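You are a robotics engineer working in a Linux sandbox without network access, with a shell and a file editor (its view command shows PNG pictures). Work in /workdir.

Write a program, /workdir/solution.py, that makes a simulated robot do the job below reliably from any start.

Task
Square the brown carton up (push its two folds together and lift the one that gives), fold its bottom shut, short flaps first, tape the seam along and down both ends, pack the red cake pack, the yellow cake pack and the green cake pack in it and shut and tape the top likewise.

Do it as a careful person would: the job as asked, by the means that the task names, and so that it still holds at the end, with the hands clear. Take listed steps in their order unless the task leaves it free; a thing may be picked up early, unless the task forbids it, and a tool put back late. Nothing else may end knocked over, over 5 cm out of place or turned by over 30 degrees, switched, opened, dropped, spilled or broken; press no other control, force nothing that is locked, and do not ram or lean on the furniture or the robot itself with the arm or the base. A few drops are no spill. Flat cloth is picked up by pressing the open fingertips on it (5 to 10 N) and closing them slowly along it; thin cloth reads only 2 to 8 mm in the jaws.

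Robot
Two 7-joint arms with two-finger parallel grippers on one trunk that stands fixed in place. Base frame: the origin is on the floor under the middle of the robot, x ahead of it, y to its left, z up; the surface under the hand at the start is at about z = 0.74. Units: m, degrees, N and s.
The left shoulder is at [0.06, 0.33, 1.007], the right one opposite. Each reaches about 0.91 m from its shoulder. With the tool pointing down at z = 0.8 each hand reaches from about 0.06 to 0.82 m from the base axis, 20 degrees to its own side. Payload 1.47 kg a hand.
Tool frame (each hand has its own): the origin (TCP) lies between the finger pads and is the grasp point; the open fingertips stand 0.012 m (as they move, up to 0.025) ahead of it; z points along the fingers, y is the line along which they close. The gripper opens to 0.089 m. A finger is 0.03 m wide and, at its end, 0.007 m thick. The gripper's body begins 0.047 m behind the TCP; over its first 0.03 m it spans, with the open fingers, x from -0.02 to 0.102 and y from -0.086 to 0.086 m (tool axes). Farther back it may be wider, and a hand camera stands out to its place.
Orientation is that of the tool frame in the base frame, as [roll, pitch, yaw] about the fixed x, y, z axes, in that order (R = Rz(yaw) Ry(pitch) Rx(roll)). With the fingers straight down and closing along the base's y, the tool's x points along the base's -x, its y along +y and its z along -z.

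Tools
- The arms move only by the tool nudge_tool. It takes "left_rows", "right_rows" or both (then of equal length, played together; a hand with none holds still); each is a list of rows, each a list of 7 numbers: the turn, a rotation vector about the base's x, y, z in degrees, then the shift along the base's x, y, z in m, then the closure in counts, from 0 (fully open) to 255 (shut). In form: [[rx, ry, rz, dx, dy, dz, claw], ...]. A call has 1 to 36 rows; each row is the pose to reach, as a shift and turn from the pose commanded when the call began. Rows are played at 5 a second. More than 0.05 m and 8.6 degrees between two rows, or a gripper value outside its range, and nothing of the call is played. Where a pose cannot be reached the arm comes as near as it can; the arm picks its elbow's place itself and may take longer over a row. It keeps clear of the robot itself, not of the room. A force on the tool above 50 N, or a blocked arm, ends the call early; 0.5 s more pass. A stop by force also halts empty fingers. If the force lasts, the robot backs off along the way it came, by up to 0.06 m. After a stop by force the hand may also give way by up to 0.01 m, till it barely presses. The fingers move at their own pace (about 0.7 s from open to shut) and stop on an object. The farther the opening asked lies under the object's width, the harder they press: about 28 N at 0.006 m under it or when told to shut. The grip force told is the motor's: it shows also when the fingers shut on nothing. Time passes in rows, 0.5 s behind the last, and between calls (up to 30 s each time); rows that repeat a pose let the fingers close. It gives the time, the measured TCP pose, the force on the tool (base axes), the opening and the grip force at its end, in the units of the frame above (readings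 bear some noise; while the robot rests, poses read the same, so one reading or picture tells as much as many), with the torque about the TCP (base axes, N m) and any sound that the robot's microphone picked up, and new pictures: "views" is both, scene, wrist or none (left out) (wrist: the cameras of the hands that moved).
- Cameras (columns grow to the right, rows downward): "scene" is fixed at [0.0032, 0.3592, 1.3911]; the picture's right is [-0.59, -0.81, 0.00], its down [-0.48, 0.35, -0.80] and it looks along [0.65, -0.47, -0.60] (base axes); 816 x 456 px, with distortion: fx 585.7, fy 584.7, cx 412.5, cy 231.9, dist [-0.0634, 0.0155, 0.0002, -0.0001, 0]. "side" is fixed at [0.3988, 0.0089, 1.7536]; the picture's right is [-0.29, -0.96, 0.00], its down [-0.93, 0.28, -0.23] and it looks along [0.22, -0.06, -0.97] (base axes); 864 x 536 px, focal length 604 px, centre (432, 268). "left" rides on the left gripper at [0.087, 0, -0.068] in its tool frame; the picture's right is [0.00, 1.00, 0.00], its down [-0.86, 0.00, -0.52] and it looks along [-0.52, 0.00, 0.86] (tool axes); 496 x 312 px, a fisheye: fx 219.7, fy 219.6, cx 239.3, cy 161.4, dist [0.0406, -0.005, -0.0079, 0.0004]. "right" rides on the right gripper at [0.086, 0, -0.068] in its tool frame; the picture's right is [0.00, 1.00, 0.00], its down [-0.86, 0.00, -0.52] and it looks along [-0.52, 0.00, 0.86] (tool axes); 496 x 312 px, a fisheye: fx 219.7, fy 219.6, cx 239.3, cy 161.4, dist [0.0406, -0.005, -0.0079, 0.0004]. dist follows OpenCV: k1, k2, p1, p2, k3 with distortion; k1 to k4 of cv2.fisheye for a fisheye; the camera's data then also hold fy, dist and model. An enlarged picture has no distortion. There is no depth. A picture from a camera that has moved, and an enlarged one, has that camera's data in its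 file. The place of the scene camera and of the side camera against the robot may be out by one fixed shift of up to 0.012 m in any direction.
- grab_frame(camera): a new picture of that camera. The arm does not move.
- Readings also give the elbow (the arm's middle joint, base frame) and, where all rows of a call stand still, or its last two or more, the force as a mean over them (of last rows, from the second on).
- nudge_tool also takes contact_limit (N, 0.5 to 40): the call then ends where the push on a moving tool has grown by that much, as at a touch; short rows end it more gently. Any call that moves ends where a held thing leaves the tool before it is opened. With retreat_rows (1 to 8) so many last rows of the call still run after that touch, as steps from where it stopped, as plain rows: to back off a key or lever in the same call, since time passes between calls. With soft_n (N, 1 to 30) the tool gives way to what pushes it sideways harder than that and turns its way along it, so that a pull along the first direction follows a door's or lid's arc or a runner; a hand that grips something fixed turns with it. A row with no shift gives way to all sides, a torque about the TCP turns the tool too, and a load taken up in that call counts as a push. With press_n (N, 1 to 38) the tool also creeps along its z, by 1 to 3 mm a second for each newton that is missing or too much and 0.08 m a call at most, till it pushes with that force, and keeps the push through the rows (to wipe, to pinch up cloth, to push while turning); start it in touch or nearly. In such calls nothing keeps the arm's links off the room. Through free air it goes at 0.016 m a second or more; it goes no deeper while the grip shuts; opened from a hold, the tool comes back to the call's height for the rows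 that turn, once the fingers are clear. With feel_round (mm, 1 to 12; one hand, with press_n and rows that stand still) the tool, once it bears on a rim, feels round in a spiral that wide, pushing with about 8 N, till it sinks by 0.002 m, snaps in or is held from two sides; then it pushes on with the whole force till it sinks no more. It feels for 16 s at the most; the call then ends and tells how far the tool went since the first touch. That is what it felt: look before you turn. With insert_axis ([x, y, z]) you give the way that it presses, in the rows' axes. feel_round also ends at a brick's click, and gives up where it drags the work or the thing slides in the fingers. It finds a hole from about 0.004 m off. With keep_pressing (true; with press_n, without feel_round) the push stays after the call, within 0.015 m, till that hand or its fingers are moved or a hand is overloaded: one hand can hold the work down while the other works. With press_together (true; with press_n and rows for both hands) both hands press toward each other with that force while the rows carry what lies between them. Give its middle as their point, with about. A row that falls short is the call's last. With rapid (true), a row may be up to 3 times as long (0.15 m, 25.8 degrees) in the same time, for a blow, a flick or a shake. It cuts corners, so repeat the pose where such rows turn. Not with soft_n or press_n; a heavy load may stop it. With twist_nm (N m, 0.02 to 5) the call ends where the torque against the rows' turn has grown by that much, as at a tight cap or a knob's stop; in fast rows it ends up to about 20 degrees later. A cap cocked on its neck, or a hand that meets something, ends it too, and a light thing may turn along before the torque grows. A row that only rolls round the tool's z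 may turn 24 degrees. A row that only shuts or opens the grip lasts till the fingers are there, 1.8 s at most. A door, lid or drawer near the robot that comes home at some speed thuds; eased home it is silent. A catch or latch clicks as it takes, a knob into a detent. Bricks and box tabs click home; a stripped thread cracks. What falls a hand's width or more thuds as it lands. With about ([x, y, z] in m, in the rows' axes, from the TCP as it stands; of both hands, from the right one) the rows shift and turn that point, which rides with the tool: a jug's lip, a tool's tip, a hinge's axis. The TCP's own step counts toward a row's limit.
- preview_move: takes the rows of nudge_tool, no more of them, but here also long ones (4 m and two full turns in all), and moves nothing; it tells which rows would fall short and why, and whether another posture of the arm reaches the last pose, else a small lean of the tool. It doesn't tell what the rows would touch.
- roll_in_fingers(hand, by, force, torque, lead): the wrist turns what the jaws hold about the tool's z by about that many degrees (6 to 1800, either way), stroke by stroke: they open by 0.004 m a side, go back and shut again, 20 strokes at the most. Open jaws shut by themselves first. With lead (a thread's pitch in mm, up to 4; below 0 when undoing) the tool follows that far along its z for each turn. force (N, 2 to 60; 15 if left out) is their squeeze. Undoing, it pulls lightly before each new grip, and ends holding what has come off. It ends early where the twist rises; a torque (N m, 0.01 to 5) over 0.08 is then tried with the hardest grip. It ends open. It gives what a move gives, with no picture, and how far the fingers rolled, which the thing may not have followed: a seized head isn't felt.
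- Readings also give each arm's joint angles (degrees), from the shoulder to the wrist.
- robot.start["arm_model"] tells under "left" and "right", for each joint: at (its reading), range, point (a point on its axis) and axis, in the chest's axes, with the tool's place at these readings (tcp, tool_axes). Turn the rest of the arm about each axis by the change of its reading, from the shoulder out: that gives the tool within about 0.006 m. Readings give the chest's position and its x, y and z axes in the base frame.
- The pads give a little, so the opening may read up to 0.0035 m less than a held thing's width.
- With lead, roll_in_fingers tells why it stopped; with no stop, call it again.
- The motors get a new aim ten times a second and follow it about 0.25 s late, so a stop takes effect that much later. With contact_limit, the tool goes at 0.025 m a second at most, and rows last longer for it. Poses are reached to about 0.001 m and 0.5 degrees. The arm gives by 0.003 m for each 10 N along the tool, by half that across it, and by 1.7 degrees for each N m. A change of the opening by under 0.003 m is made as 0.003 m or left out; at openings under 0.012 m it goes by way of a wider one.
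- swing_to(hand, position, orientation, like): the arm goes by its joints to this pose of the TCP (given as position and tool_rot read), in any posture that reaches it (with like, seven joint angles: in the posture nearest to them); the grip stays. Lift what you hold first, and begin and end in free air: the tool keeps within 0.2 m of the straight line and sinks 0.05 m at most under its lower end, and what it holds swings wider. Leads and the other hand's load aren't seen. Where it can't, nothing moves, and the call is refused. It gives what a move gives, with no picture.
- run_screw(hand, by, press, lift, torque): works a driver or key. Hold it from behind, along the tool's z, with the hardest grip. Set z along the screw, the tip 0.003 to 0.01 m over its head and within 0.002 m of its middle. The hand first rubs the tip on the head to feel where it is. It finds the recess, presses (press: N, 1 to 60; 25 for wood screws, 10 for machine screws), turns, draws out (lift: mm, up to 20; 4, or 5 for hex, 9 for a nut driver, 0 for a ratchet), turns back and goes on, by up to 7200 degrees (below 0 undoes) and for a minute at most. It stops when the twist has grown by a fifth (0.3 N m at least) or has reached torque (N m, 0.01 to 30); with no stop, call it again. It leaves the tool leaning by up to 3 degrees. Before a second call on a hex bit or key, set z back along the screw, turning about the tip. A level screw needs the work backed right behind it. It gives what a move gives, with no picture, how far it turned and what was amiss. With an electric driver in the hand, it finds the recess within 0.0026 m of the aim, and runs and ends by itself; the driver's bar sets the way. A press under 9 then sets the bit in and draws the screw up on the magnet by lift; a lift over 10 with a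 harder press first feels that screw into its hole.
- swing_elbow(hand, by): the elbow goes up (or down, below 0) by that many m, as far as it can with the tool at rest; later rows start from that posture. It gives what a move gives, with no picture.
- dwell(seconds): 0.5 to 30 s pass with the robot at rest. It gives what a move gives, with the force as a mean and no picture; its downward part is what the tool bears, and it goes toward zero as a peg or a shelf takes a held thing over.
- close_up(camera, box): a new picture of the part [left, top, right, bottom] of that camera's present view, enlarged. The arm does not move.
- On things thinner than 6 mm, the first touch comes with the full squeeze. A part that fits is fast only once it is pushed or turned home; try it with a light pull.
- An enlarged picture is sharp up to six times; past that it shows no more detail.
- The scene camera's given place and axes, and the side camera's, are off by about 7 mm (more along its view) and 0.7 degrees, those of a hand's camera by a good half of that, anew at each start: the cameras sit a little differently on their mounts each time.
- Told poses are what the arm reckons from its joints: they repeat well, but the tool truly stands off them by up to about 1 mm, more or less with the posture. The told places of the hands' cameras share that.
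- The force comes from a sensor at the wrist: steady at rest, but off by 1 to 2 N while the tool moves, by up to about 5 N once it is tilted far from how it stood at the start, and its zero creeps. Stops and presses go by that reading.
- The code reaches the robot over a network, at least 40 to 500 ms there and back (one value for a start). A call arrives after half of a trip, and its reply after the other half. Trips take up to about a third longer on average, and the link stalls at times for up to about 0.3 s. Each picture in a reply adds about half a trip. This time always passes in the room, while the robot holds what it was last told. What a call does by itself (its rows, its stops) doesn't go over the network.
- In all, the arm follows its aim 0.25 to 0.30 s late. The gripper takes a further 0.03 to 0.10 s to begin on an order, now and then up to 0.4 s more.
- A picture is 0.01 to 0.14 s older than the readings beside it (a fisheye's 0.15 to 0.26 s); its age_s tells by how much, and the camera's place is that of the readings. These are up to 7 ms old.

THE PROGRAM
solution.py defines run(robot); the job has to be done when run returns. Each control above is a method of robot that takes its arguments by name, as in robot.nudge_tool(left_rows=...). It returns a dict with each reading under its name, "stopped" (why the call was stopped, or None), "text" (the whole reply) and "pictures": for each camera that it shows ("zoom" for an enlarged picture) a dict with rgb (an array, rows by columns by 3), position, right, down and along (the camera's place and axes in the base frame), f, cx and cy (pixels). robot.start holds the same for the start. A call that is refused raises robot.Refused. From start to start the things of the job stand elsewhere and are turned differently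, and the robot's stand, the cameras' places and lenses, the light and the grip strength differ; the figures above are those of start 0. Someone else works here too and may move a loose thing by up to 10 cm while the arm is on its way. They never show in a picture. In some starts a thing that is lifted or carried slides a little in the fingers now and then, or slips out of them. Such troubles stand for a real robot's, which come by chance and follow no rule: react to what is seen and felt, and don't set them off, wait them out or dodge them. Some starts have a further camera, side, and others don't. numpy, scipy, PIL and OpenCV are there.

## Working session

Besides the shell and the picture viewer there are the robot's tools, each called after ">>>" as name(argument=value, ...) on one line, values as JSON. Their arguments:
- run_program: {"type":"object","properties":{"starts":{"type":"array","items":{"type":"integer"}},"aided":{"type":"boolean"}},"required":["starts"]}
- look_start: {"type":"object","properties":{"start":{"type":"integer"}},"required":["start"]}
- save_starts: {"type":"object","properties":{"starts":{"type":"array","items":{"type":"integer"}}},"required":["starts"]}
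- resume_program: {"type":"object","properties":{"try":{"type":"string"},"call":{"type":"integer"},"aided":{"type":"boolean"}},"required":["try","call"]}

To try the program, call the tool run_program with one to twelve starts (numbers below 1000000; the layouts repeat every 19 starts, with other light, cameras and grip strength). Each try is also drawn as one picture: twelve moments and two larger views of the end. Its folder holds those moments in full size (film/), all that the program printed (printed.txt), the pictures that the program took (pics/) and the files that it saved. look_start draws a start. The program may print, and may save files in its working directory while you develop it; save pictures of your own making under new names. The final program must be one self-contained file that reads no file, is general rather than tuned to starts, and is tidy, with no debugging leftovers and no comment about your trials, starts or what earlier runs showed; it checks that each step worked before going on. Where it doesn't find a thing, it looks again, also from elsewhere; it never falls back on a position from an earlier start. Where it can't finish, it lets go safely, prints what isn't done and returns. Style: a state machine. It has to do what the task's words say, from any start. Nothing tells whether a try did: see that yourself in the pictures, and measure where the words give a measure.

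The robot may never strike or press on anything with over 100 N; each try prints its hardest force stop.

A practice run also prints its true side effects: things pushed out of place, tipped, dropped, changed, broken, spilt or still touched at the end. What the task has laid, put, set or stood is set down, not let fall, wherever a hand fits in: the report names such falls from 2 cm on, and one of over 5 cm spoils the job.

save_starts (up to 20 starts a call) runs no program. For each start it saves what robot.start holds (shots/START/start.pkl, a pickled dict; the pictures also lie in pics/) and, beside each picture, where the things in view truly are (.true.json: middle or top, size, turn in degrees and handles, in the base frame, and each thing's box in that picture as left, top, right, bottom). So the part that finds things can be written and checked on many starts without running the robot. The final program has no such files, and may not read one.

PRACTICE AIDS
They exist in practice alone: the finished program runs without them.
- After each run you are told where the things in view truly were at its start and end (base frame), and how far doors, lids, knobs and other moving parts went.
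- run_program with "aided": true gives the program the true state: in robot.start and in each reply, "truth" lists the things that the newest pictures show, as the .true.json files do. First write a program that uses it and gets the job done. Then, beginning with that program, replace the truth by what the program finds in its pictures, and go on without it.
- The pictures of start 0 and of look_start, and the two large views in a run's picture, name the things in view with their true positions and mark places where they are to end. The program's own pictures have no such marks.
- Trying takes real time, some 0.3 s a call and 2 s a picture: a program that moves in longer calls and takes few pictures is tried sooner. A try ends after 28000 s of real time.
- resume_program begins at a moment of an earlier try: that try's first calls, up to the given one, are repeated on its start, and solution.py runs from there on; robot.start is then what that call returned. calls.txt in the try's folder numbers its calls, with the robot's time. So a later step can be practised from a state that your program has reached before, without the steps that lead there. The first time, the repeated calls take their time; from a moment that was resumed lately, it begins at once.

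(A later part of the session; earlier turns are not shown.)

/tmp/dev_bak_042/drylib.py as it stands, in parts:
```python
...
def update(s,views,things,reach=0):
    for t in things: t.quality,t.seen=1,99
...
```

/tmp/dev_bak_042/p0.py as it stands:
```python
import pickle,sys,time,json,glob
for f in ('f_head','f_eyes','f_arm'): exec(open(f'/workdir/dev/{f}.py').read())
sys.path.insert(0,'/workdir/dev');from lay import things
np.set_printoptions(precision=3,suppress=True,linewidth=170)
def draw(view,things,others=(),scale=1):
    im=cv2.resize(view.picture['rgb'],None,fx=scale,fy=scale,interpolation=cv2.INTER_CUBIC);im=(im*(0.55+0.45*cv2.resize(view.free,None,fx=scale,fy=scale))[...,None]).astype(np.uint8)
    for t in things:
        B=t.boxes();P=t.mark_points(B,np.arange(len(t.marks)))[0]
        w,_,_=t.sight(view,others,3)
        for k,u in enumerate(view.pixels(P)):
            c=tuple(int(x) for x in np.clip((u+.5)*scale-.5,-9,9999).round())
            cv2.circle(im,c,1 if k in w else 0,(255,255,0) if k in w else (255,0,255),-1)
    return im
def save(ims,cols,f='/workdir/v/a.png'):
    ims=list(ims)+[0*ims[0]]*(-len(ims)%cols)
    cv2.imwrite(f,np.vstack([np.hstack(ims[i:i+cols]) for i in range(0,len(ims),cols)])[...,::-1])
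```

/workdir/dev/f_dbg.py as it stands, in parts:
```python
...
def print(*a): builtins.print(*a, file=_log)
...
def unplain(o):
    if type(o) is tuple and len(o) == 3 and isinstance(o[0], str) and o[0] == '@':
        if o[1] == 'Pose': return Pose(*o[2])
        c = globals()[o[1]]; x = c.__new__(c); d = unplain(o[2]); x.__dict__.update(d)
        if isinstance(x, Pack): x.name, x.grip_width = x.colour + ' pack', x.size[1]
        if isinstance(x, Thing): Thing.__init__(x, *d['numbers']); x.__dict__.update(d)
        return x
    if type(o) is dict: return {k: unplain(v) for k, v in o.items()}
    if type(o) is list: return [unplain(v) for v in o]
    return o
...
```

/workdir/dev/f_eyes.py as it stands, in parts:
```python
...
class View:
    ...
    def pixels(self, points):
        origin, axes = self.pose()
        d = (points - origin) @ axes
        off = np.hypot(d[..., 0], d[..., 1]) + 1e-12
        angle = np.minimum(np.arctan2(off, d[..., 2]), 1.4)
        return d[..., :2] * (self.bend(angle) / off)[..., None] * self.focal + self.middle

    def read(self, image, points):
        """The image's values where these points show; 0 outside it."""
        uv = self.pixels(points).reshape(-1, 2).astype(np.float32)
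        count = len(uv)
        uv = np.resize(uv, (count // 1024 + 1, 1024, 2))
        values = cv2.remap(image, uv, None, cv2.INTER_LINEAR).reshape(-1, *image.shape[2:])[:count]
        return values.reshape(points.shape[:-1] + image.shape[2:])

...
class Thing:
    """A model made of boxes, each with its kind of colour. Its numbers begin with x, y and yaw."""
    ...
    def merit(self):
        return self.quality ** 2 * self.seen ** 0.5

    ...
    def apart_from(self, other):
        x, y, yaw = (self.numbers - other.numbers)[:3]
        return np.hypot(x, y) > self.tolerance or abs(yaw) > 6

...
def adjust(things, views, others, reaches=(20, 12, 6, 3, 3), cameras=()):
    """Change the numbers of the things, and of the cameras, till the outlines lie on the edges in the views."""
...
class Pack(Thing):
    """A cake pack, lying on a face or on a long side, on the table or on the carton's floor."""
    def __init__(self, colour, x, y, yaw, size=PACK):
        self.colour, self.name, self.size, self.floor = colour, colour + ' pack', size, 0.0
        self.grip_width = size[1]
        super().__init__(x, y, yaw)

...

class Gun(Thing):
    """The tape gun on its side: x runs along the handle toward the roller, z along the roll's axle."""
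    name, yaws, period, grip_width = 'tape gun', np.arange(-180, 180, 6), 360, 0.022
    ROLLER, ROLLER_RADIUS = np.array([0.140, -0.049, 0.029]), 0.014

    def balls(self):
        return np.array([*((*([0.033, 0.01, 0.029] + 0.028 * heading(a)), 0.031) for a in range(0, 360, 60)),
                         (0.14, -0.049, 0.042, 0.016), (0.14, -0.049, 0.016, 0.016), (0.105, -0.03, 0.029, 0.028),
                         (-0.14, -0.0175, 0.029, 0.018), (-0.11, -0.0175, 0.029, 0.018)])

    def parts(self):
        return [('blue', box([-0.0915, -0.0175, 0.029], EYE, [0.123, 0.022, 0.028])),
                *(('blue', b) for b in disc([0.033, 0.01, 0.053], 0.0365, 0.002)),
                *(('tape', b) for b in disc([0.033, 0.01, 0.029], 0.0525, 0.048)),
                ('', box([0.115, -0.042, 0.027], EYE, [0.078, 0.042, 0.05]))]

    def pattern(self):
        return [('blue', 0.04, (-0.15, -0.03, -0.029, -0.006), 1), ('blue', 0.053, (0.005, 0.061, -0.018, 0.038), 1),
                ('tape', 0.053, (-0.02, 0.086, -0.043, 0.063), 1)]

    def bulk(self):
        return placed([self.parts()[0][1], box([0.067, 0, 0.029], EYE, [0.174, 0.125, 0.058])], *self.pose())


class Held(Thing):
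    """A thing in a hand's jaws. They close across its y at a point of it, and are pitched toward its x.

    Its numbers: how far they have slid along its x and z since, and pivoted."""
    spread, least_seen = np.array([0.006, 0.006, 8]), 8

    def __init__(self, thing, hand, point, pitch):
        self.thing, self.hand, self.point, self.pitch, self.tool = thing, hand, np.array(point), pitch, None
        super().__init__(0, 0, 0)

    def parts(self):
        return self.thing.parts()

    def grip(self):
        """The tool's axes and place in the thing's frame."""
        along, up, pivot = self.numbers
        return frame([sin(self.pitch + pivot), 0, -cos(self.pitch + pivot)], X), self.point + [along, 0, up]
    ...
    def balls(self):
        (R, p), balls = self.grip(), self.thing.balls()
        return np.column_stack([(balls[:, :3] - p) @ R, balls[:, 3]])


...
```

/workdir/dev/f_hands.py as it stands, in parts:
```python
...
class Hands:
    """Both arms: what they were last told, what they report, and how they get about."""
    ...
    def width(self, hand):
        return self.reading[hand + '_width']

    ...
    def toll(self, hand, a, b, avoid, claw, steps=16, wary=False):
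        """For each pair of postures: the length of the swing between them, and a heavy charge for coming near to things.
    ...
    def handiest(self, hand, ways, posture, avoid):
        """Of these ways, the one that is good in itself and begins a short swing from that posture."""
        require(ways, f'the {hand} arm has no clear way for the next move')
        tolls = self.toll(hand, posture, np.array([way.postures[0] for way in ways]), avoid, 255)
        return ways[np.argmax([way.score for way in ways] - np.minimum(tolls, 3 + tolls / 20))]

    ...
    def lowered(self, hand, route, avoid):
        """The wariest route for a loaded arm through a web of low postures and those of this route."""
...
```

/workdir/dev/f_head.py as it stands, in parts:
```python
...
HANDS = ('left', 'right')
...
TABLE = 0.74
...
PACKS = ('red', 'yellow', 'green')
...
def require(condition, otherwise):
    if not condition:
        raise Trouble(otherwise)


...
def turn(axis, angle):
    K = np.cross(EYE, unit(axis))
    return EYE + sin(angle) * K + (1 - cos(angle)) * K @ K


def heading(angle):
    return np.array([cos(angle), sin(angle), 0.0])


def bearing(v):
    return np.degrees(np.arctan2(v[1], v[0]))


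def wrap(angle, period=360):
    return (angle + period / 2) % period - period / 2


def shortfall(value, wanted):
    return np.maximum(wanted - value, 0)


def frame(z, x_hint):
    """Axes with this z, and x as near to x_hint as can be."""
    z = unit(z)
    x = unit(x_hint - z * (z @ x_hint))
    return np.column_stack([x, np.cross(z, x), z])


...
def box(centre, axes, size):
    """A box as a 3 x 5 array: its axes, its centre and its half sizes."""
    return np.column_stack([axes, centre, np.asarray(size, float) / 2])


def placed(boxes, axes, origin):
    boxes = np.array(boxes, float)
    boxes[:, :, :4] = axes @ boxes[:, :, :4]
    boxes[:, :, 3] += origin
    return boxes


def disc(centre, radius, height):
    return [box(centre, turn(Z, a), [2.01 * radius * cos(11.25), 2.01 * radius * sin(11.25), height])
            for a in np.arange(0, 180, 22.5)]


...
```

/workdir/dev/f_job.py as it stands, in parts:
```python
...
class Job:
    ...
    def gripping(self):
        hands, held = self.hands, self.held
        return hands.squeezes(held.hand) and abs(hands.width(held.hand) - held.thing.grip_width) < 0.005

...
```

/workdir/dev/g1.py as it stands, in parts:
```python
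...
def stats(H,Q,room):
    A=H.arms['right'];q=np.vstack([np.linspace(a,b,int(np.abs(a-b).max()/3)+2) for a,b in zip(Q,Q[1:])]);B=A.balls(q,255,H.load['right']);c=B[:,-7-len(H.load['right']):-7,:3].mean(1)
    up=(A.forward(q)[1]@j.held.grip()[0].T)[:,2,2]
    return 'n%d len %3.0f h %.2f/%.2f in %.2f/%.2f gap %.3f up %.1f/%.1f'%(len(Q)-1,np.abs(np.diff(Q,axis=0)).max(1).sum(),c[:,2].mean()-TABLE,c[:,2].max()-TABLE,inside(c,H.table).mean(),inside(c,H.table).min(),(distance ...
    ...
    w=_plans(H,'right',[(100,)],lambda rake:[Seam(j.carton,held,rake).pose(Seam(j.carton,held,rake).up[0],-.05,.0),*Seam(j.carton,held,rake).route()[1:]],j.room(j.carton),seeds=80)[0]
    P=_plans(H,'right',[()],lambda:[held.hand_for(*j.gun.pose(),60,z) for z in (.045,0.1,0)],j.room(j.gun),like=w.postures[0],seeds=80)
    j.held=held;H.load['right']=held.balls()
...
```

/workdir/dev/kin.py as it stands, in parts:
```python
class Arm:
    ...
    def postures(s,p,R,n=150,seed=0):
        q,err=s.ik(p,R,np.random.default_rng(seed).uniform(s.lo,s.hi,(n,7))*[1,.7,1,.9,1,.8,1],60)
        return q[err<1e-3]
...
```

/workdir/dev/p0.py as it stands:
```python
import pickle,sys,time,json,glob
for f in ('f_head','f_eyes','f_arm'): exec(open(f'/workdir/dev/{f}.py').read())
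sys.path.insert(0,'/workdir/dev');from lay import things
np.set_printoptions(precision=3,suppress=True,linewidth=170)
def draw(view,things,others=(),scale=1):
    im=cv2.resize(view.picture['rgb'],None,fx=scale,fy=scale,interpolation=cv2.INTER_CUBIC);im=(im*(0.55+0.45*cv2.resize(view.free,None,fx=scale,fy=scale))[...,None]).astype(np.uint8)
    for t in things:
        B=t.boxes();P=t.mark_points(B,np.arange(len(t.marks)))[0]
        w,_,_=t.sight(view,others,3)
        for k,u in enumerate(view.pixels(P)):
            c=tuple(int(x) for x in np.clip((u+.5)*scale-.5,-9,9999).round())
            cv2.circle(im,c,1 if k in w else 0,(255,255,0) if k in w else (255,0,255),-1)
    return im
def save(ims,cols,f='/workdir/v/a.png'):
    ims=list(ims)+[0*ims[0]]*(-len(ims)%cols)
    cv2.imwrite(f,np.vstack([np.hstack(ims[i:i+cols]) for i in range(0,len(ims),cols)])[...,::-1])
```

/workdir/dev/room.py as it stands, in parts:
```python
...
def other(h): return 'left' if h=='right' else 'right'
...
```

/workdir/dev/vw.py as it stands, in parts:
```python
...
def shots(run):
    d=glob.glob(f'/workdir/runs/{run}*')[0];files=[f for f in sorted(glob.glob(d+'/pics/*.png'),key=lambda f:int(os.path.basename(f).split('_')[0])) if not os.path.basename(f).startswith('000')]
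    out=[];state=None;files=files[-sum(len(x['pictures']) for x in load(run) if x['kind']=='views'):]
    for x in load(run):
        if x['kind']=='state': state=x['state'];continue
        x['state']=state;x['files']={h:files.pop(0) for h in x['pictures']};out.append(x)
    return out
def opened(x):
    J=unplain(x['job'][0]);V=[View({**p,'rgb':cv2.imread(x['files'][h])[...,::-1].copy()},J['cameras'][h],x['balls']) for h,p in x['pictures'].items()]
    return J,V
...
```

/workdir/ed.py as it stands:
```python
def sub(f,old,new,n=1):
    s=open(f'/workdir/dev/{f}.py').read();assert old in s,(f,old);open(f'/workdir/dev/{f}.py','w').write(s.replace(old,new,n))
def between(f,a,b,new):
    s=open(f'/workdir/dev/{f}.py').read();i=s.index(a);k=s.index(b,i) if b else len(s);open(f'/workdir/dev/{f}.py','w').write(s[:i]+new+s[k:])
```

```bash
cd /workdir && python3 - <<'E'
from ed import *
between('f_hands','    def handiest(self','    def route(self','''    def handiest(self, hand, ways, posture, avoid):
        """Of the best of these ways, the one whose beginning has the wariest route for the load to or from a posture."""
        def cost(way):
            route = self.lowered(hand, np.array([way.postures[0], posture]), avoid)
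            return self.toll(hand, route[:-1], route[1:], avoid, 255, wary=True).sum() - way.score

        require(ways, f'the {hand} arm has no clear way for the next move')
        distinct = []
        for way in ways:
            if way.score > ways[0].score - 1 and all(np.abs(way.postures[0] - w.postures[0]).max() > 50 for w in distinct):
                distinct.append(way)
        return min(distinct[:5], key=cost)

''')
E
sed -i "s/like=w.postures\[0\],seeds=80/seeds=80/; s/for z in (.045,0.1,0)/for z in (.045,0.1,0.05,0)/" dev/g1.py; time python3 dev/g1.py
```

```text
0 0.7s 1.0 | n2 len 127 h 0.14/0.22 in 0.31/0.19 gap 0.036 up 0.5/-0.0 | n3 len 189 h 0.21/0.35 in 0.27/0.04 gap 0.032 up 0.2/-0.2
1 0.8s 0.6 | n2 len 102 h 0.13/0.22 in 0.24/0.18 gap 0.036 up 0.5/0.0 | n2 len 167 h 0.19/0.37 in 0.23/0.04 gap 0.040 up 0.6/-0.2
2 0.8s 1.0 | n3 len 279 h 0.13/0.22 in 0.30/0.21 gap 0.036 up 0.5/-0.0 | n4 len 259 h 0.27/0.40 in 0.25/0.07 gap 0.037 up 0.1/-0.7
3 1.0s 1.0 | n2 len 182 h 0.15/0.22 in 0.29/0.21 gap 0.037 up 0.5/-0.0 | n2 len 133 h 0.22/0.35 in 0.30/0.07 gap 0.040 up 0.2/-0.4
4 0.7s 1.0 | n3 len 175 h 0.15/0.22 in 0.20/0.16 gap 0.040 up 0.6/0.0 | n3 len 137 h 0.25/0.42 in 0.25/0.04 gap 0.031 up 0.5/0.0
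5 1.1s 1.0 | n5 len 166 h 0.16/0.29 in 0.25/0.13 gap 0.030 up 0.4/0.0 | n3 len 186 h 0.25/0.37 in 0.26/0.11 gap 0.031 up 0.6/-0.0
6 0.9s 1.0 | n2 len 145 h 0.12/0.22 in 0.27/0.19 gap 0.030 up 0.6/-0.0 | n1 len 132 h 0.30/0.38 in 0.20/0.05 gap 0.043 up 0.4/-0.1
7 1.1s 1.0 | n3 len 142 h 0.12/0.22 in 0.25/0.18 gap 0.031 up 0.6/-0.0 | n1 len 127 h 0.26/0.33 in 0.21/0.04 gap 0.043 up 0.4/-0.1
8 0.9s 1.0 | n4 len 270 h 0.12/0.22 in 0.29/0.21 gap 0.031 up 0.6/-0.0 | n3 len 232 h 0.25/0.39 in 0.27/0.07 gap 0.031 up 0.1/-0.7
9 0.9s 1.0 | n3 len 252 h 0.11/0.22 in 0.24/0.19 gap 0.032 up 0.6/0.0 | n2 len 237 h 0.22/0.33 in 0.15/0.00 gap 0.019 up 0.8/-0.0
10 0.8s 1.0 | n4 len 187 h 0.13/0.22 in 0.28/0.21 gap 0.040 up 0.7/0.0 | n2 len 113 h 0.24/0.33 in 0.27/0.07 gap 0.029 up 0.2/-0.2
11 0.9s 0.8 | n2 len 189 h 0.14/0.22 in 0.32/0.24 gap 0.031 up 0.4/-0.3 | n2 len 202 h 0.18/0.37 in 0.26/0.10 gap 0.031 up 0.6/-0.1
12 1.1s 1.0 | n3 len 182 h 0.13/0.22 in 0.27/0.24 gap 0.029 up 0.7/0.0 | n3 len 184 h 0.18/0.33 in 0.26/0.10 gap 0.029 up 0.2/-0.2
13 0.9s 0.6 | n2 len 104 h 0.13/0.22 in 0.23/0.18 gap 0.034 up 0.5/0.0 | n2 len 182 h 0.19/0.33 in 0.25/0.05 gap 0.029 up 0.5/-0.1
14 0.8s 1.0 | n3 len 205 h 0.14/0.22 in 0.19/0.08 gap 0.031 up 0.6/0.0 | n5 len 221 h 0.20/0.35 in 0.21/0.05 gap 0.030 up 0.4/-0.1
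15 0.9s 1.0 | n2 len  97 h 0.12/0.22 in 0.27/0.21 gap 0.020 up 0.5/-0.0 | n2 len 135 h 0.24/0.41 in 0.26/0.07 gap 0.040 up 0.5/-0.2
16 1.1s 0.9 | n3 len 206 h 0.13/0.22 in 0.20/0.14 gap 0.040 up 0.3/-0.1 | n1 len 135 h 0.24/0.33 in 0.23/0.05 gap 0.036 up 0.4/-0.1
17 1.0s 1.0 | n4 len 204 h 0.11/0.22 in 0.30/0.26 gap 0.030 up 0.7/0.0 | n6 len 238 h 0.19/0.34 in 0.25/0.12 gap 0.030 up 0.5/-0.0
18 0.8s 1.0 | n5 len 247 h 0.12/0.22 in 0.18/0.14 gap 0.034 up 0.7/-0.0 | n2 len 108 h 0.26/0.33 in 0.22/0.05 gap 0.040 up 0.4/-0.1
real	2m18.793s
user	2m21.701s
sys	0m2.304s
```

```bash
cd /workdir
python3 - <<'E'
from ed import *
between('f_eyes','class Gun(Thing):','class Held(Thing):','''class Gun(Thing):
    """The tape gun: x runs along the handle toward the roller, z along the roll's axle, away from the side plate.

    It belongs on that plate. Once it has fallen it has three more numbers: its pitch, its roll, and how far it is raised."""
    name, yaws, period, grip_width = 'tape gun', np.arange(-180, 180, 6), 360, 0.022
    HANDLE, ROLL, ROLLER = np.array([[-0.0915, -0.0175, 0.029], [0.033, 0.01, 0.029], [0.140, -0.049, 0.029]])
    ROLLER_RADIUS = 0.014

    @property
    def spread(self):
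        return np.array([0.05, 0.05, 20, 15, 15, 0.03])[:len(self.numbers)]

    def pose(self):
        x, y, yaw, pitch, roll, rise = [*self.numbers, 0, 0, 0][:6]
        axes = turn(Z, yaw) @ turn(Y, pitch) @ turn(X, roll)
        return axes, [x, y, TABLE + rise] + self.ROLL[2] * (Z - axes[:, 2])

    def balls(self):
        return np.array([*((*(self.ROLL + 0.028 * heading(a)), 0.031) for a in range(0, 360, 60)),
                         (0.14, -0.049, 0.042, 0.016), (0.14, -0.049, 0.016, 0.016), (0.105, -0.03, 0.029, 0.028),
                         (-0.14, -0.0175, 0.029, 0.018), (-0.11, -0.0175, 0.029, 0.018)])

    def parts(self):
        upper_face = self.ROLL + 0.024 * Z * np.copysign(1, self.pose()[0][2, 2])
        return [('blue', box(self.HANDLE, EYE, [0.123, 0.022, 0.028])),
                *(('blue', b) for b in disc(upper_face, 0.0365, 0.002)),
                *(('tape', b) for b in disc(self.ROLL, 0.0525, 0.048)),
                ('', box([0.115, -0.042, 0.027], EYE, [0.078, 0.042, 0.05])),
                ('', box([0.012, -0.011, 0.001], EYE, [0.105, 0.064, 0.002])),
                ('', box([0.085, -0.028, 0.001], turn(Z, -44), [0.1, 0.04, 0.002]))]

    def pattern(self):
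        return [('blue', 0.04, (-0.15, -0.03, -0.029, -0.006), 1), ('blue', 0.053, (0.005, 0.061, -0.018, 0.038), 1),
                ('tape', 0.053, (-0.02, 0.086, -0.043, 0.063), 1)]

    def bulk(self):
        return placed([self.parts()[0][1], box([0.067, 0, 0.029], EYE, [0.174, 0.125, 0.058])], *self.pose())

    def guesses(self, views, count=8):
        """Poses of any kind near to here that have the handle where all views show blue, and the roll in its place."""
        def share(kind, points):
            sums = sum(v.read(np.dstack([v.kinds[kind] * v.free, v.free]), points) for v in views)
            return sums[..., 0] / np.maximum(sums[..., 1], 2)

        grid = np.mgrid[-0.45:0.45:0.008, -0.45:0.45:0.008, 0.012:0.3:0.008].reshape(3, -1).T + [*self.numbers[:2], TABLE]
        blue, chance = grid[share('blue', grid) > 0.6], np.random.default_rng(0)
        if not len(blue):
            return []
        ends = chance.choice(blue, (2, 40000))
        tail, head = ends[:, np.argsort(np.abs(np.linalg.norm(ends[1] - ends[0], axis=1) - 0.09))[:6000]]
        line = head - tail
        angles = np.column_stack([bearing(line.T), -bearing([np.hypot(*line.T[:2]), line[:, 2]]), 45 * chance.integers(8, size=len(line))])
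        turns = Rotation.from_euler('ZYX', angles, degrees=True).as_matrix()

        def at(points):
            return tail[:, None] + (np.array(points) - self.HANDLE + 0.052 * X) @ turns.transpose(0, 2, 1)

        ring = at([self.ROLL + 0.043 * heading(a) for a in range(-20, 201, 44)])
        scores = (2 * share('blue', at([self.HANDLE + s * X for s in np.linspace(-0.055, 0.045, 6)])).mean(1)
                  - 0.5 * share('blue', at([self.HANDLE - 0.072 * X]))[:, 0] + share('tape', ring).mean(1)
                  + 0.3 * share('pack', at([self.ROLLER]))[:, 0])
        middles, found = at([self.ROLL * Z])[:, 0], []
        for _ in range(count):
            k = scores.argmax()
            found.append(Gun(*middles[k, :2], *angles[k], middles[k, 2] - TABLE - self.ROLL[2]))
            scores[(np.abs(wrap(angles - angles[k])).max(1) < 30) & (np.linalg.norm(middles - middles[k], axis=1) < 0.05)] = -1
        return found


''')
sub('f_eyes','x, y, yaw = (self.numbers - other.numbers)[:3]','x, y, yaw = self.numbers[:3] - other.numbers[:3]')
E
cat > dev/g2.py <<'E'
exec(open('/workdir/dev/vw.py').read())
ims=[]
for run in ('048_start4','048_start5'):
    S=[x for x in shots(run) if x['state']=='recover']
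    for part in (S[:3],S[3:5]):
        V=[opened(x)[1][0] for x in part];J=opened(part[0])[0];t=time.time()
        G=J['gun'].guesses(V);t1=time.time()-t;print(run,J['gun'].numbers)
        for g in G:
            a=g.numbers.copy();adjust([g],V,J['carton'].bulk());print('  ',a,'->',g.numbers,'q%.2f/%d m%.1f'%(g.quality,g.seen,g.merit()))
        print(t1,time.time()-t);g=max(G,key=Thing.merit)
        if len(V)==3:
          for v in V:
            u=(v.pixels(g.pose()[1])*3).astype(int);im=np.pad(draw(v,[g],J['carton'].bulk(),3),((250,250),(250,250),(0,0)));ims.append(im[u[1]+10:u[1]+490,u[0]+10:u[0]+490])
save(ims,3)
E
python3 dev/g2.py
```

```text
048_start4 [ 0.732 -0.49  43.007]
   [  0.692  -0.52   21.801 -10.52  180.      0.017] -> [  0.688  -0.518  22.917  -5.44  184.565   0.005] q0.66/216 m6.4
   [  0.687  -0.527  16.699  10.845 135.     -0.016] -> [  0.688  -0.518  22.893  -3.997 182.682   0.005] q0.65/234 m6.5
   [  0.69   -0.523  21.801   5.305 225.     -0.027] -> [  0.692  -0.516  21.979  -8.008 188.534  -0.001] q0.48/233 m3.5
   [  0.685  -0.537  15.255  14.741 180.     -0.03 ] -> [  0.689  -0.517  22.985  -5.507 185.449   0.004] q0.62/216 m5.7
   [  0.681  -0.518  23.962  -5.798 135.      0.05 ] -> [  0.689  -0.514  17.181  -8.692 140.984   0.005] q0.41/211 m2.4
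   [ 0.668 -0.491 23.962 11.479  0.    -0.022] -> [ 0.693 -0.523  2.738 -0.839 10.117  0.003] q0.26/366 m1.3
   [ 0.666 -0.485 28.61  -0.    45.     0.011] -> [ 0.687 -0.526  4.918  5.417 71.276 -0.001] q0.26/284 m1.2
   [  0.673  -0.493  26.565   5.111 270.     -0.023] -> [  0.688  -0.497  20.412  -6.628 269.831  -0.021] q0.31/189 m1.4
0.2053382396697998 1.403432846069336
048_start4 [ 0.732 -0.49  43.007]
   [  0.679  -0.522  20.556  -0.    180.      0.023] -> [  0.691  -0.51   20.964  -8.336 179.339  -0.006] q0.76/164 m7.3
   [  0.689  -0.52   12.995   4.286 135.     -0.007] -> [  0.691  -0.511  20.657  -8.898 178.856  -0.006] q0.75/166 m7.3
   [  0.673  -0.51   23.962   5.798 225.      0.004] -> [  0.688  -0.51   16.886 -24.597 212.619  -0.008] q0.33/143 m1.3
   [  0.689  -0.516  18.435  43.492 135.     -0.043] -> [  0.72   -0.497  22.017  19.687 179.958  -0.05 ] q0.47/151 m2.7
   [  0.812  -0.522  15.945  47.697 180.     -0.051] -> [  0.845  -0.516  11.302  34.988 251.969  -0.073] q0.28/136 m0.9
   [  0.661  -0.53   14.036 -36.04  225.      0.057] -> [  0.692  -0.51   20.883  -9.4   180.169  -0.006] q0.75/164 m7.2
   [ 0.811 -0.513 11.31  53.929 90.    -0.051] -> [ 0.787 -0.514 25.531 72.075 97.602 -0.033] q0.44/253 m3.1
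   [  0.793  -0.518  20.556  43.117 225.     -0.044] -> [  0.851  -0.514   9.032  36.311 260.628  -0.088] q0.33/134 m1.3
0.14191842079162598 1.0464134216308594
048_start5 [ 0.448 -0.646 17.034]
   [ 0.429 -0.75  96.34  41.459 45.    -0.039] -> [  0.439  -0.738 105.082  37.25   56.529  -0.082] q0.40/459 m3.5
   [  0.396  -0.757 124.992  -9.305  45.      0.026] -> [  0.411  -0.743 119.476  -6.552  67.224   0.012] q0.19/333 m0.7
   [  0.429  -0.739 108.435  17.548 270.     -0.053] -> [  0.44   -0.73  111.471  12.479 243.856  -0.059] q0.51/438 m5.5
   [  0.411  -0.764 135.    -30.509 180.      0.072] -> [  0.428  -0.722 117.056  -3.184 169.398   0.001] q0.51/231 m4.0
   [  0.419  -0.732 119.055  -5.548 225.     -0.015] -> [  0.431  -0.729 116.34    2.624 244.377  -0.044] q0.54/403 m5.9
   [  0.433  -0.732 119.055 -10.993 180.      0.01 ] -> [  0.428  -0.721 116.774  -2.664 169.107   0.   ] q0.52/231 m4.1
   [  0.491  -0.917 -63.435   5.111 225.     -0.026] -> [  0.49   -0.912 -62.111   4.566 198.955  -0.022] q0.33/191 m1.5
   [ 0.423 -0.752 97.125 36.657  0.    -0.039] -> [  0.421  -0.745 106.592  30.348 -16.796  -0.07 ] q0.20/374 m0.8
0.19678902626037598 1.431694746017456
048_start5 [ 0.448 -0.646 17.034]
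   [ 0.427 -0.728 97.125 36.657 45.    -0.045] -> [ 0.443 -0.697 93.817 37.437 40.394 -0.092] q0.48/282 m3.9
   [  0.424  -0.736 120.964   4.901 225.     -0.034] -> [  0.431  -0.721 116.21   -3.18  174.535  -0.004] q0.78/129 m7.0
   [  0.42   -0.734 119.055  -5.548 135.      0.017] -> [  0.434  -0.723 113.056   2.648 128.828  -0.005] q0.47/151 m2.8
   [  0.363  -0.763 131.634 -13.99   45.      0.062] -> [  0.359  -0.758 133.979 -13.997  57.823   0.059] q0.18/194 m0.5
   [ 0.44  -0.762 38.66  57.368  0.    -0.034] -> [ 0.452 -0.729 68.583 44.371 23.954 -0.057] q0.30/215 m1.3
   [  0.394  -0.731 120.964   4.901  45.     -0.001] -> [  0.415  -0.706 105.261  16.134  56.959  -0.024] q0.31/236 m1.4
   [  0.406  -0.744 123.69   -5.282 270.     -0.021] -> [  0.404  -0.704 119.331  -4.718 241.905  -0.015] q0.48/183 m3.1
   [  0.37   -0.746 135.    -11.422 225.      0.039] -> [  0.406  -0.724 122.326 -10.933 228.784   0.007] q0.47/122 m2.5
0.13866209983825684 1.0363457202911377
```

View /workdir/v/a.png

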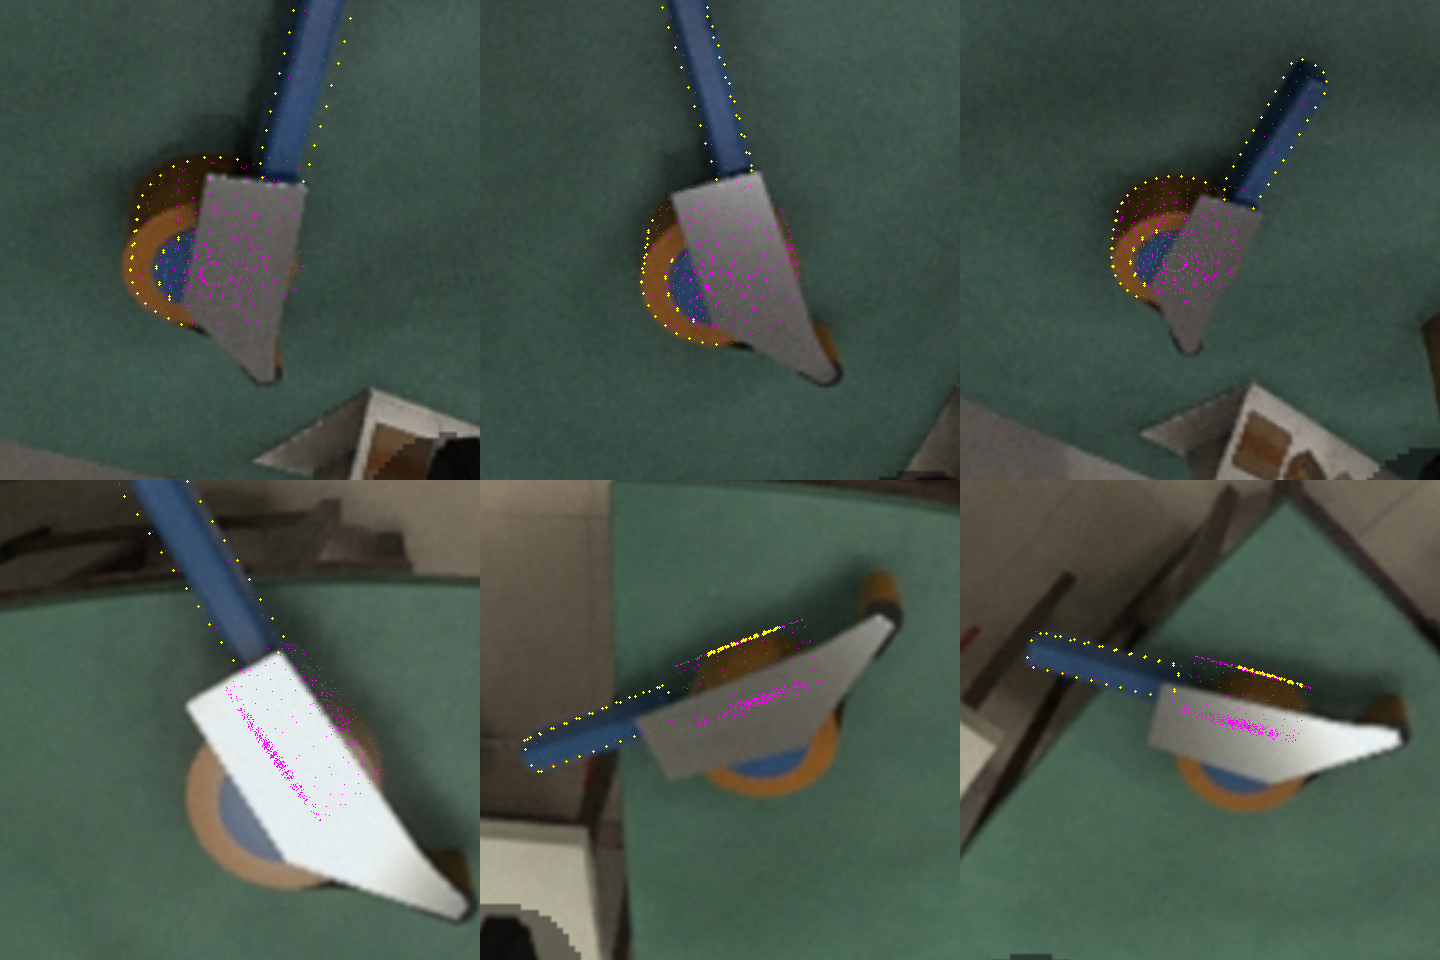

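```bash
cd /workdir && python3 - <<'E'
from ed import *
sub('f_eyes','''    ROLLER_RADIUS = 0.014

''','''    ROLLER_RADIUS = 0.014

    def __init__(self, *numbers):
        super().__init__(*numbers)
        self.marks = self.marks[(self.marks[:, 0] == 0) | (self.marks[:, 1] != 0)]  # of the discs, only the rims

''')
sub('f_eyes','''        super().__init__(0, 0, 0)

''','''        super().__init__(0, 0, 0)
        self.marks = thing.marks

''')
sub('f_eyes','''        middles, found = at([self.ROLL * Z])[:, 0], []
''','''        scores -= 30 * shortfall(ring[..., 2].min(1), TABLE - 0.005)
        middles, found = at([self.ROLL * Z])[:, 0], []
''')
sub('f_dbg',"Thing.__init__(x, *d['numbers']); x.__dict__.update(d)","(Gun if isinstance(x, Gun) else Thing).__init__(x, *d['numbers']); x.__dict__.update(d)\n        if isinstance(x, Held): x.marks = x.thing.marks")
E
python3 dev/g2.py | grep -v "m[0-2]\.[0-9]$"
```

```text
048_start4 [ 0.732 -0.49  43.007]
   [  0.692  -0.52   21.801 -10.52  180.      0.017] -> [  0.688  -0.518  22.917  -5.44  184.565   0.005] q0.66/216 m6.4
   [  0.687  -0.527  16.699  10.845 135.     -0.016] -> [  0.688  -0.518  22.895  -4.015 182.818   0.005] q0.65/234 m6.5
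   [  0.682  -0.523  21.801   5.305 225.      0.013] -> [  0.689  -0.517  23.313  -5.289 187.147   0.005] q0.62/212 m5.6
   [  0.675  -0.538  16.699 -29.886 225.      0.06 ] -> [  0.688  -0.517  23.231  -5.788 186.852   0.006] q0.59/213 m5.1
0.20811939239501953 1.259230375289917
048_start4 [ 0.732 -0.49  43.007]
   [  0.679  -0.522  20.556  -0.    180.      0.023] -> [  0.691  -0.51   20.964  -8.336 179.339  -0.006] q0.76/164 m7.3
   [  0.689  -0.52   12.995   4.286 135.     -0.007] -> [  0.691  -0.511  20.657  -8.898 178.856  -0.006] q0.75/166 m7.3
   [  0.661  -0.53   14.036 -36.04  225.      0.057] -> [  0.692  -0.51   20.883  -9.4   180.169  -0.006] q0.75/164 m7.2
0.16416311264038086 0.9733121395111084
048_start5 [ 0.448 -0.646 17.034]
   [  0.411  -0.764 135.    -30.509 180.      0.072] -> [  0.428  -0.722 117.056  -3.184 169.398   0.001] q0.51/231 m4.0
   [  0.433  -0.732 119.055 -10.993 180.      0.01 ] -> [  0.428  -0.721 116.774  -2.664 169.107   0.   ] q0.52/231 m4.1
0.18175053596496582 1.2319753170013428
048_start5 [ 0.448 -0.646 17.034]
   [  0.425  -0.732 119.055 -10.993 180.      0.018] -> [  0.431  -0.721 116.109  -3.524 174.093  -0.003] q0.81/133 m7.6
0.1564161777496338 0.9248268604278564
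```

```bash
cd /workdir && cat > dev/c1.py <<'E'
exec(open('/workdir/dev/vw.py').read())
for k in range(1,7):
    S=shots(f'048_start{k}');T={}
    S=[x for x in S if x['state'] in ('survey','make_room','bring_carton','square','true_up','turn_over','fold_short','fold_long','take_gun')][:18]
    for x in S[::-1]: T.update(x['truth'])
    J,_=opened(S[-1]);C=J['cameras'];V=[]
    for x in S:
        for v,h in zip(opened(x)[1],x['pictures']): v.camera=C[h];V.append(v)
    things=[Pack(c,*T[c+' cake pack']['centre'][:2],T[c+' cake pack']['yaw']) for c in PACKS]+[Gun(*T['blue tape gun']['centre'][:2],T['blue tape gun']['yaw'])]
    a=[C[h].numbers.copy() for h in HANDS];n0=[t.numbers.copy() for t in things]
    adjust(things,V,[],(5,3));q0=[t.quality for t in things]
    adjust(things,V,[],(5,3,3),list(C.values()))
    print(k,len(V),np.array(q0),np.array([t.quality for t in things]),[(1000*(t.numbers-n)[:2]).round(0).tolist() for t,n in zip(things,n0)])
    for h,b in zip(HANDS,a): print('   ',h,(1000*b).round(1),(1000*C[h].numbers).round(1))
E
python3 dev/c1.py
```

```text
1 32 [0.781 0.69  0.639 0.739] [0.798 0.69  0.63  0.756] [[0.0, -2.0], [0.0, -2.0], [0.0, -1.0], [3.0, 2.0]]
    left [-6.1 -3.   5.2 -3.5  2.6 -1.9] [-6.  -3.2  3.1 -2.8  3.3 -3.8]
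    right [-2.3  9.5  2.6  3.3  0.2 -2.3] [-6.  10.5  5.5  2.4 -0.3 -1. ]
2 32 [0.732 0.781 0.802 0.718] [0.734 0.782 0.82  0.729] [[-0.0, 1.0], [-0.0, 1.0], [1.0, -1.0], [4.0, -1.0]]
    left [ 3.8 -2.1  2.7 -1.1 -1.   5.2] [ 3.8 -3.   2.4 -0.9 -0.4  4.5]
    right [ 0.4  2.7 -3.5 -2.8  2.2 -1. ] [ 0.5  4.8 -2.4 -4.2  3.3 -1.9]
3 33 [0.787 0.586 0.738 0.698] [0.783 0.599 0.742 0.72 ] [[0.0, 0.0], [1.0, 0.0], [-0.0, -0.0], [4.0, 0.0]]
    left [-11.2  -7.3  -1.5   1.2  -2.7   1.6] [-10.3  -6.3  -1.8   0.8  -1.4   0. ]
    right [ 3.1  6.3  1.   3.2  2.4 -1.3] [ 3.6  5.7  3.1  2.9  3.3 -0.7]
4 32 [0.622 0.746 0.633 0.724] [0.617 0.747 0.629 0.744] [[-0.0, -1.0], [0.0, -1.0], [0.0, -0.0], [3.0, 1.0]]
    left [-2.7  3.   0.5 -0.2 -0.1 -5. ] [-3.3  5.5  1.1 -1.   0.5 -6.2]
    right [-3.1 -1.4 -0.6  5.3 -5.5  1.9] [-1.7  0.6 -1.1  3.7 -4.1  2. ]
5 29 [0.803 0.736 0.691 0.7  ] [0.799 0.731 0.707 0.717] [[1.0, -1.0], [0.0, -0.0], [1.0, -2.0], [3.0, -1.0]]
    left [ 5.4  4.2  2.1  2.8 -0.3  1.2] [ 4.7  4.9  3.5  2.6 -0.1  0.6]
    right [-5.8  1.8 -7.5 -3.3 -3.9 -2. ] [-5.7  3.1 -7.1 -4.7 -2.9 -2. ]
6 32 [0.64  0.687 0.587 0.674] [0.638 0.698 0.611 0.687] [[-0.0, -1.0], [-1.0, -1.0], [-1.0, 0.0], [3.0, 0.0]]
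    left [-1.2 -0.6 -5.2  3.3 -5.2  0.1] [ 1.2  1.9 -2.5  2.2 -3.4 -1.6]
    right [-7.6  2.  -3.6  2.7 -2.3 -9.4] [-8.4  2.7 -3.8  2.2 -2.1 -8.3]
```

```bash
cd /workdir && grep -n "grip_width" dev/f_*.py | cut -c1-170 && python3 - <<'E'
from ed import *
sub('f_eyes',"        self.grip_width = size[1]\n","")
sub('f_eyes',"name, yaws, period, grip_width = 'tape gun', np.arange(-180, 180, 6), 360, 0.022","name, yaws, period = 'tape gun', np.arange(-180, 180, 6), 360")
between('f_eyes','class Held(Thing):','    def pose(self):\n        R, p = self.grip()','''class Held(Thing):
    """A thing in a hand's jaws. They come down its z to a point of it and close across its y; or they are rolled from
    there about its x. They are pitched toward that x, with the camera on that side (1) or on the other (-1).

    Its numbers: how far they have slid along and across it since, and pivoted."""
    spread, least_seen = np.array([0.006, 0.006, 8]), 8

    def __init__(self, thing, hand, point, pitch, side=1, roll=0, hangs=False):
        self.thing, self.hand, self.point, self.pitch, self.side = thing, hand, np.array(point), pitch, side
        self.rolled, self.hangs, self.tool = turn(X, roll), hangs, None
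        self.width = 2 * abs(self.rolled[:, 1] @ thing.parts()[0][1][:, 4])
        super().__init__(0, 0, 0)
        self.marks = thing.marks

    def parts(self):
        return self.thing.parts()

    def grip(self):
        """The tool's axes and place in the thing's frame."""
        along, up, pivot = self.numbers
        return (self.rolled @ turn(Y, -self.pitch - pivot) @ frame(-Z, self.side * X),
                self.point + self.rolled @ [along, 0, up])

''')
sub('f_eyes','''        return np.column_stack([(balls[:, :3] - p) @ R, balls[:, 3]])
''','''        return np.column_stack([(balls[:, :3] - p) @ R, balls[:, 3] + 0.02 * self.hangs])

    def swung(self, axes, origin, dip):
        """How the hand is shifted and turned when it raises the gun by its handle from this pose onto its nose."""
        spin, arm = turn(axes @ self.rolled[:, 1], dip), axes @ (self.grip()[1] - Gun.NOSE)
        return spin @ arm - arm, spin
''')
sub('f_eyes','''    HANDLE, ROLL, ROLLER = np.array([[-0.0915, -0.0175, 0.029], [0.033, 0.01, 0.029], [0.140, -0.049, 0.029]])
''','''    HANDLE, ROLL, ROLLER = np.array([[-0.0915, -0.0175, 0.029], [0.033, 0.01, 0.029], [0.140, -0.049, 0.029]])
    NOSE = ROLLER + 0.012 * X
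''')
sub('f_job',"abs(hands.width(held.hand) - held.thing.grip_width) < 0.005","abs(hands.width(held.hand) - held.width) < 0.005")
sub('f_dbg',"        if isinstance(x, Pack): x.name, x.grip_width = x.colour + ' pack', x.size[1]\n","        if isinstance(x, Held) and 'side' not in d: x.side, x.rolled, x.hangs, x.width = 1, EYE, False, 2 * x.thing.parts()[0][1][1, 4]\n")
E
```

```text
dev/f_dbg.py:19:        if isinstance(x, Pack): x.name, x.grip_width = x.colour + ' pack', x.size[1]
dev/f_eyes.py:306:        self.grip_width = size[1]
dev/f_eyes.py:338:    name, yaws, period, grip_width = 'tape gun', np.arange(-180, 180, 6), 360, 0.022
dev/f_job.py:258:        return hands.squeezes(held.hand) and abs(hands.width(held.hand) - held.thing.grip_width) < 0.005
dev/f_job.py:271:        require(abs(hands.width(hand) - thing.grip_width) < 0.005, f'the {thing.name} is not between the jaws')
dev/f_job.py:299:        hands.grip(hand, claw_for(thing.grip_width + 0.025))
```

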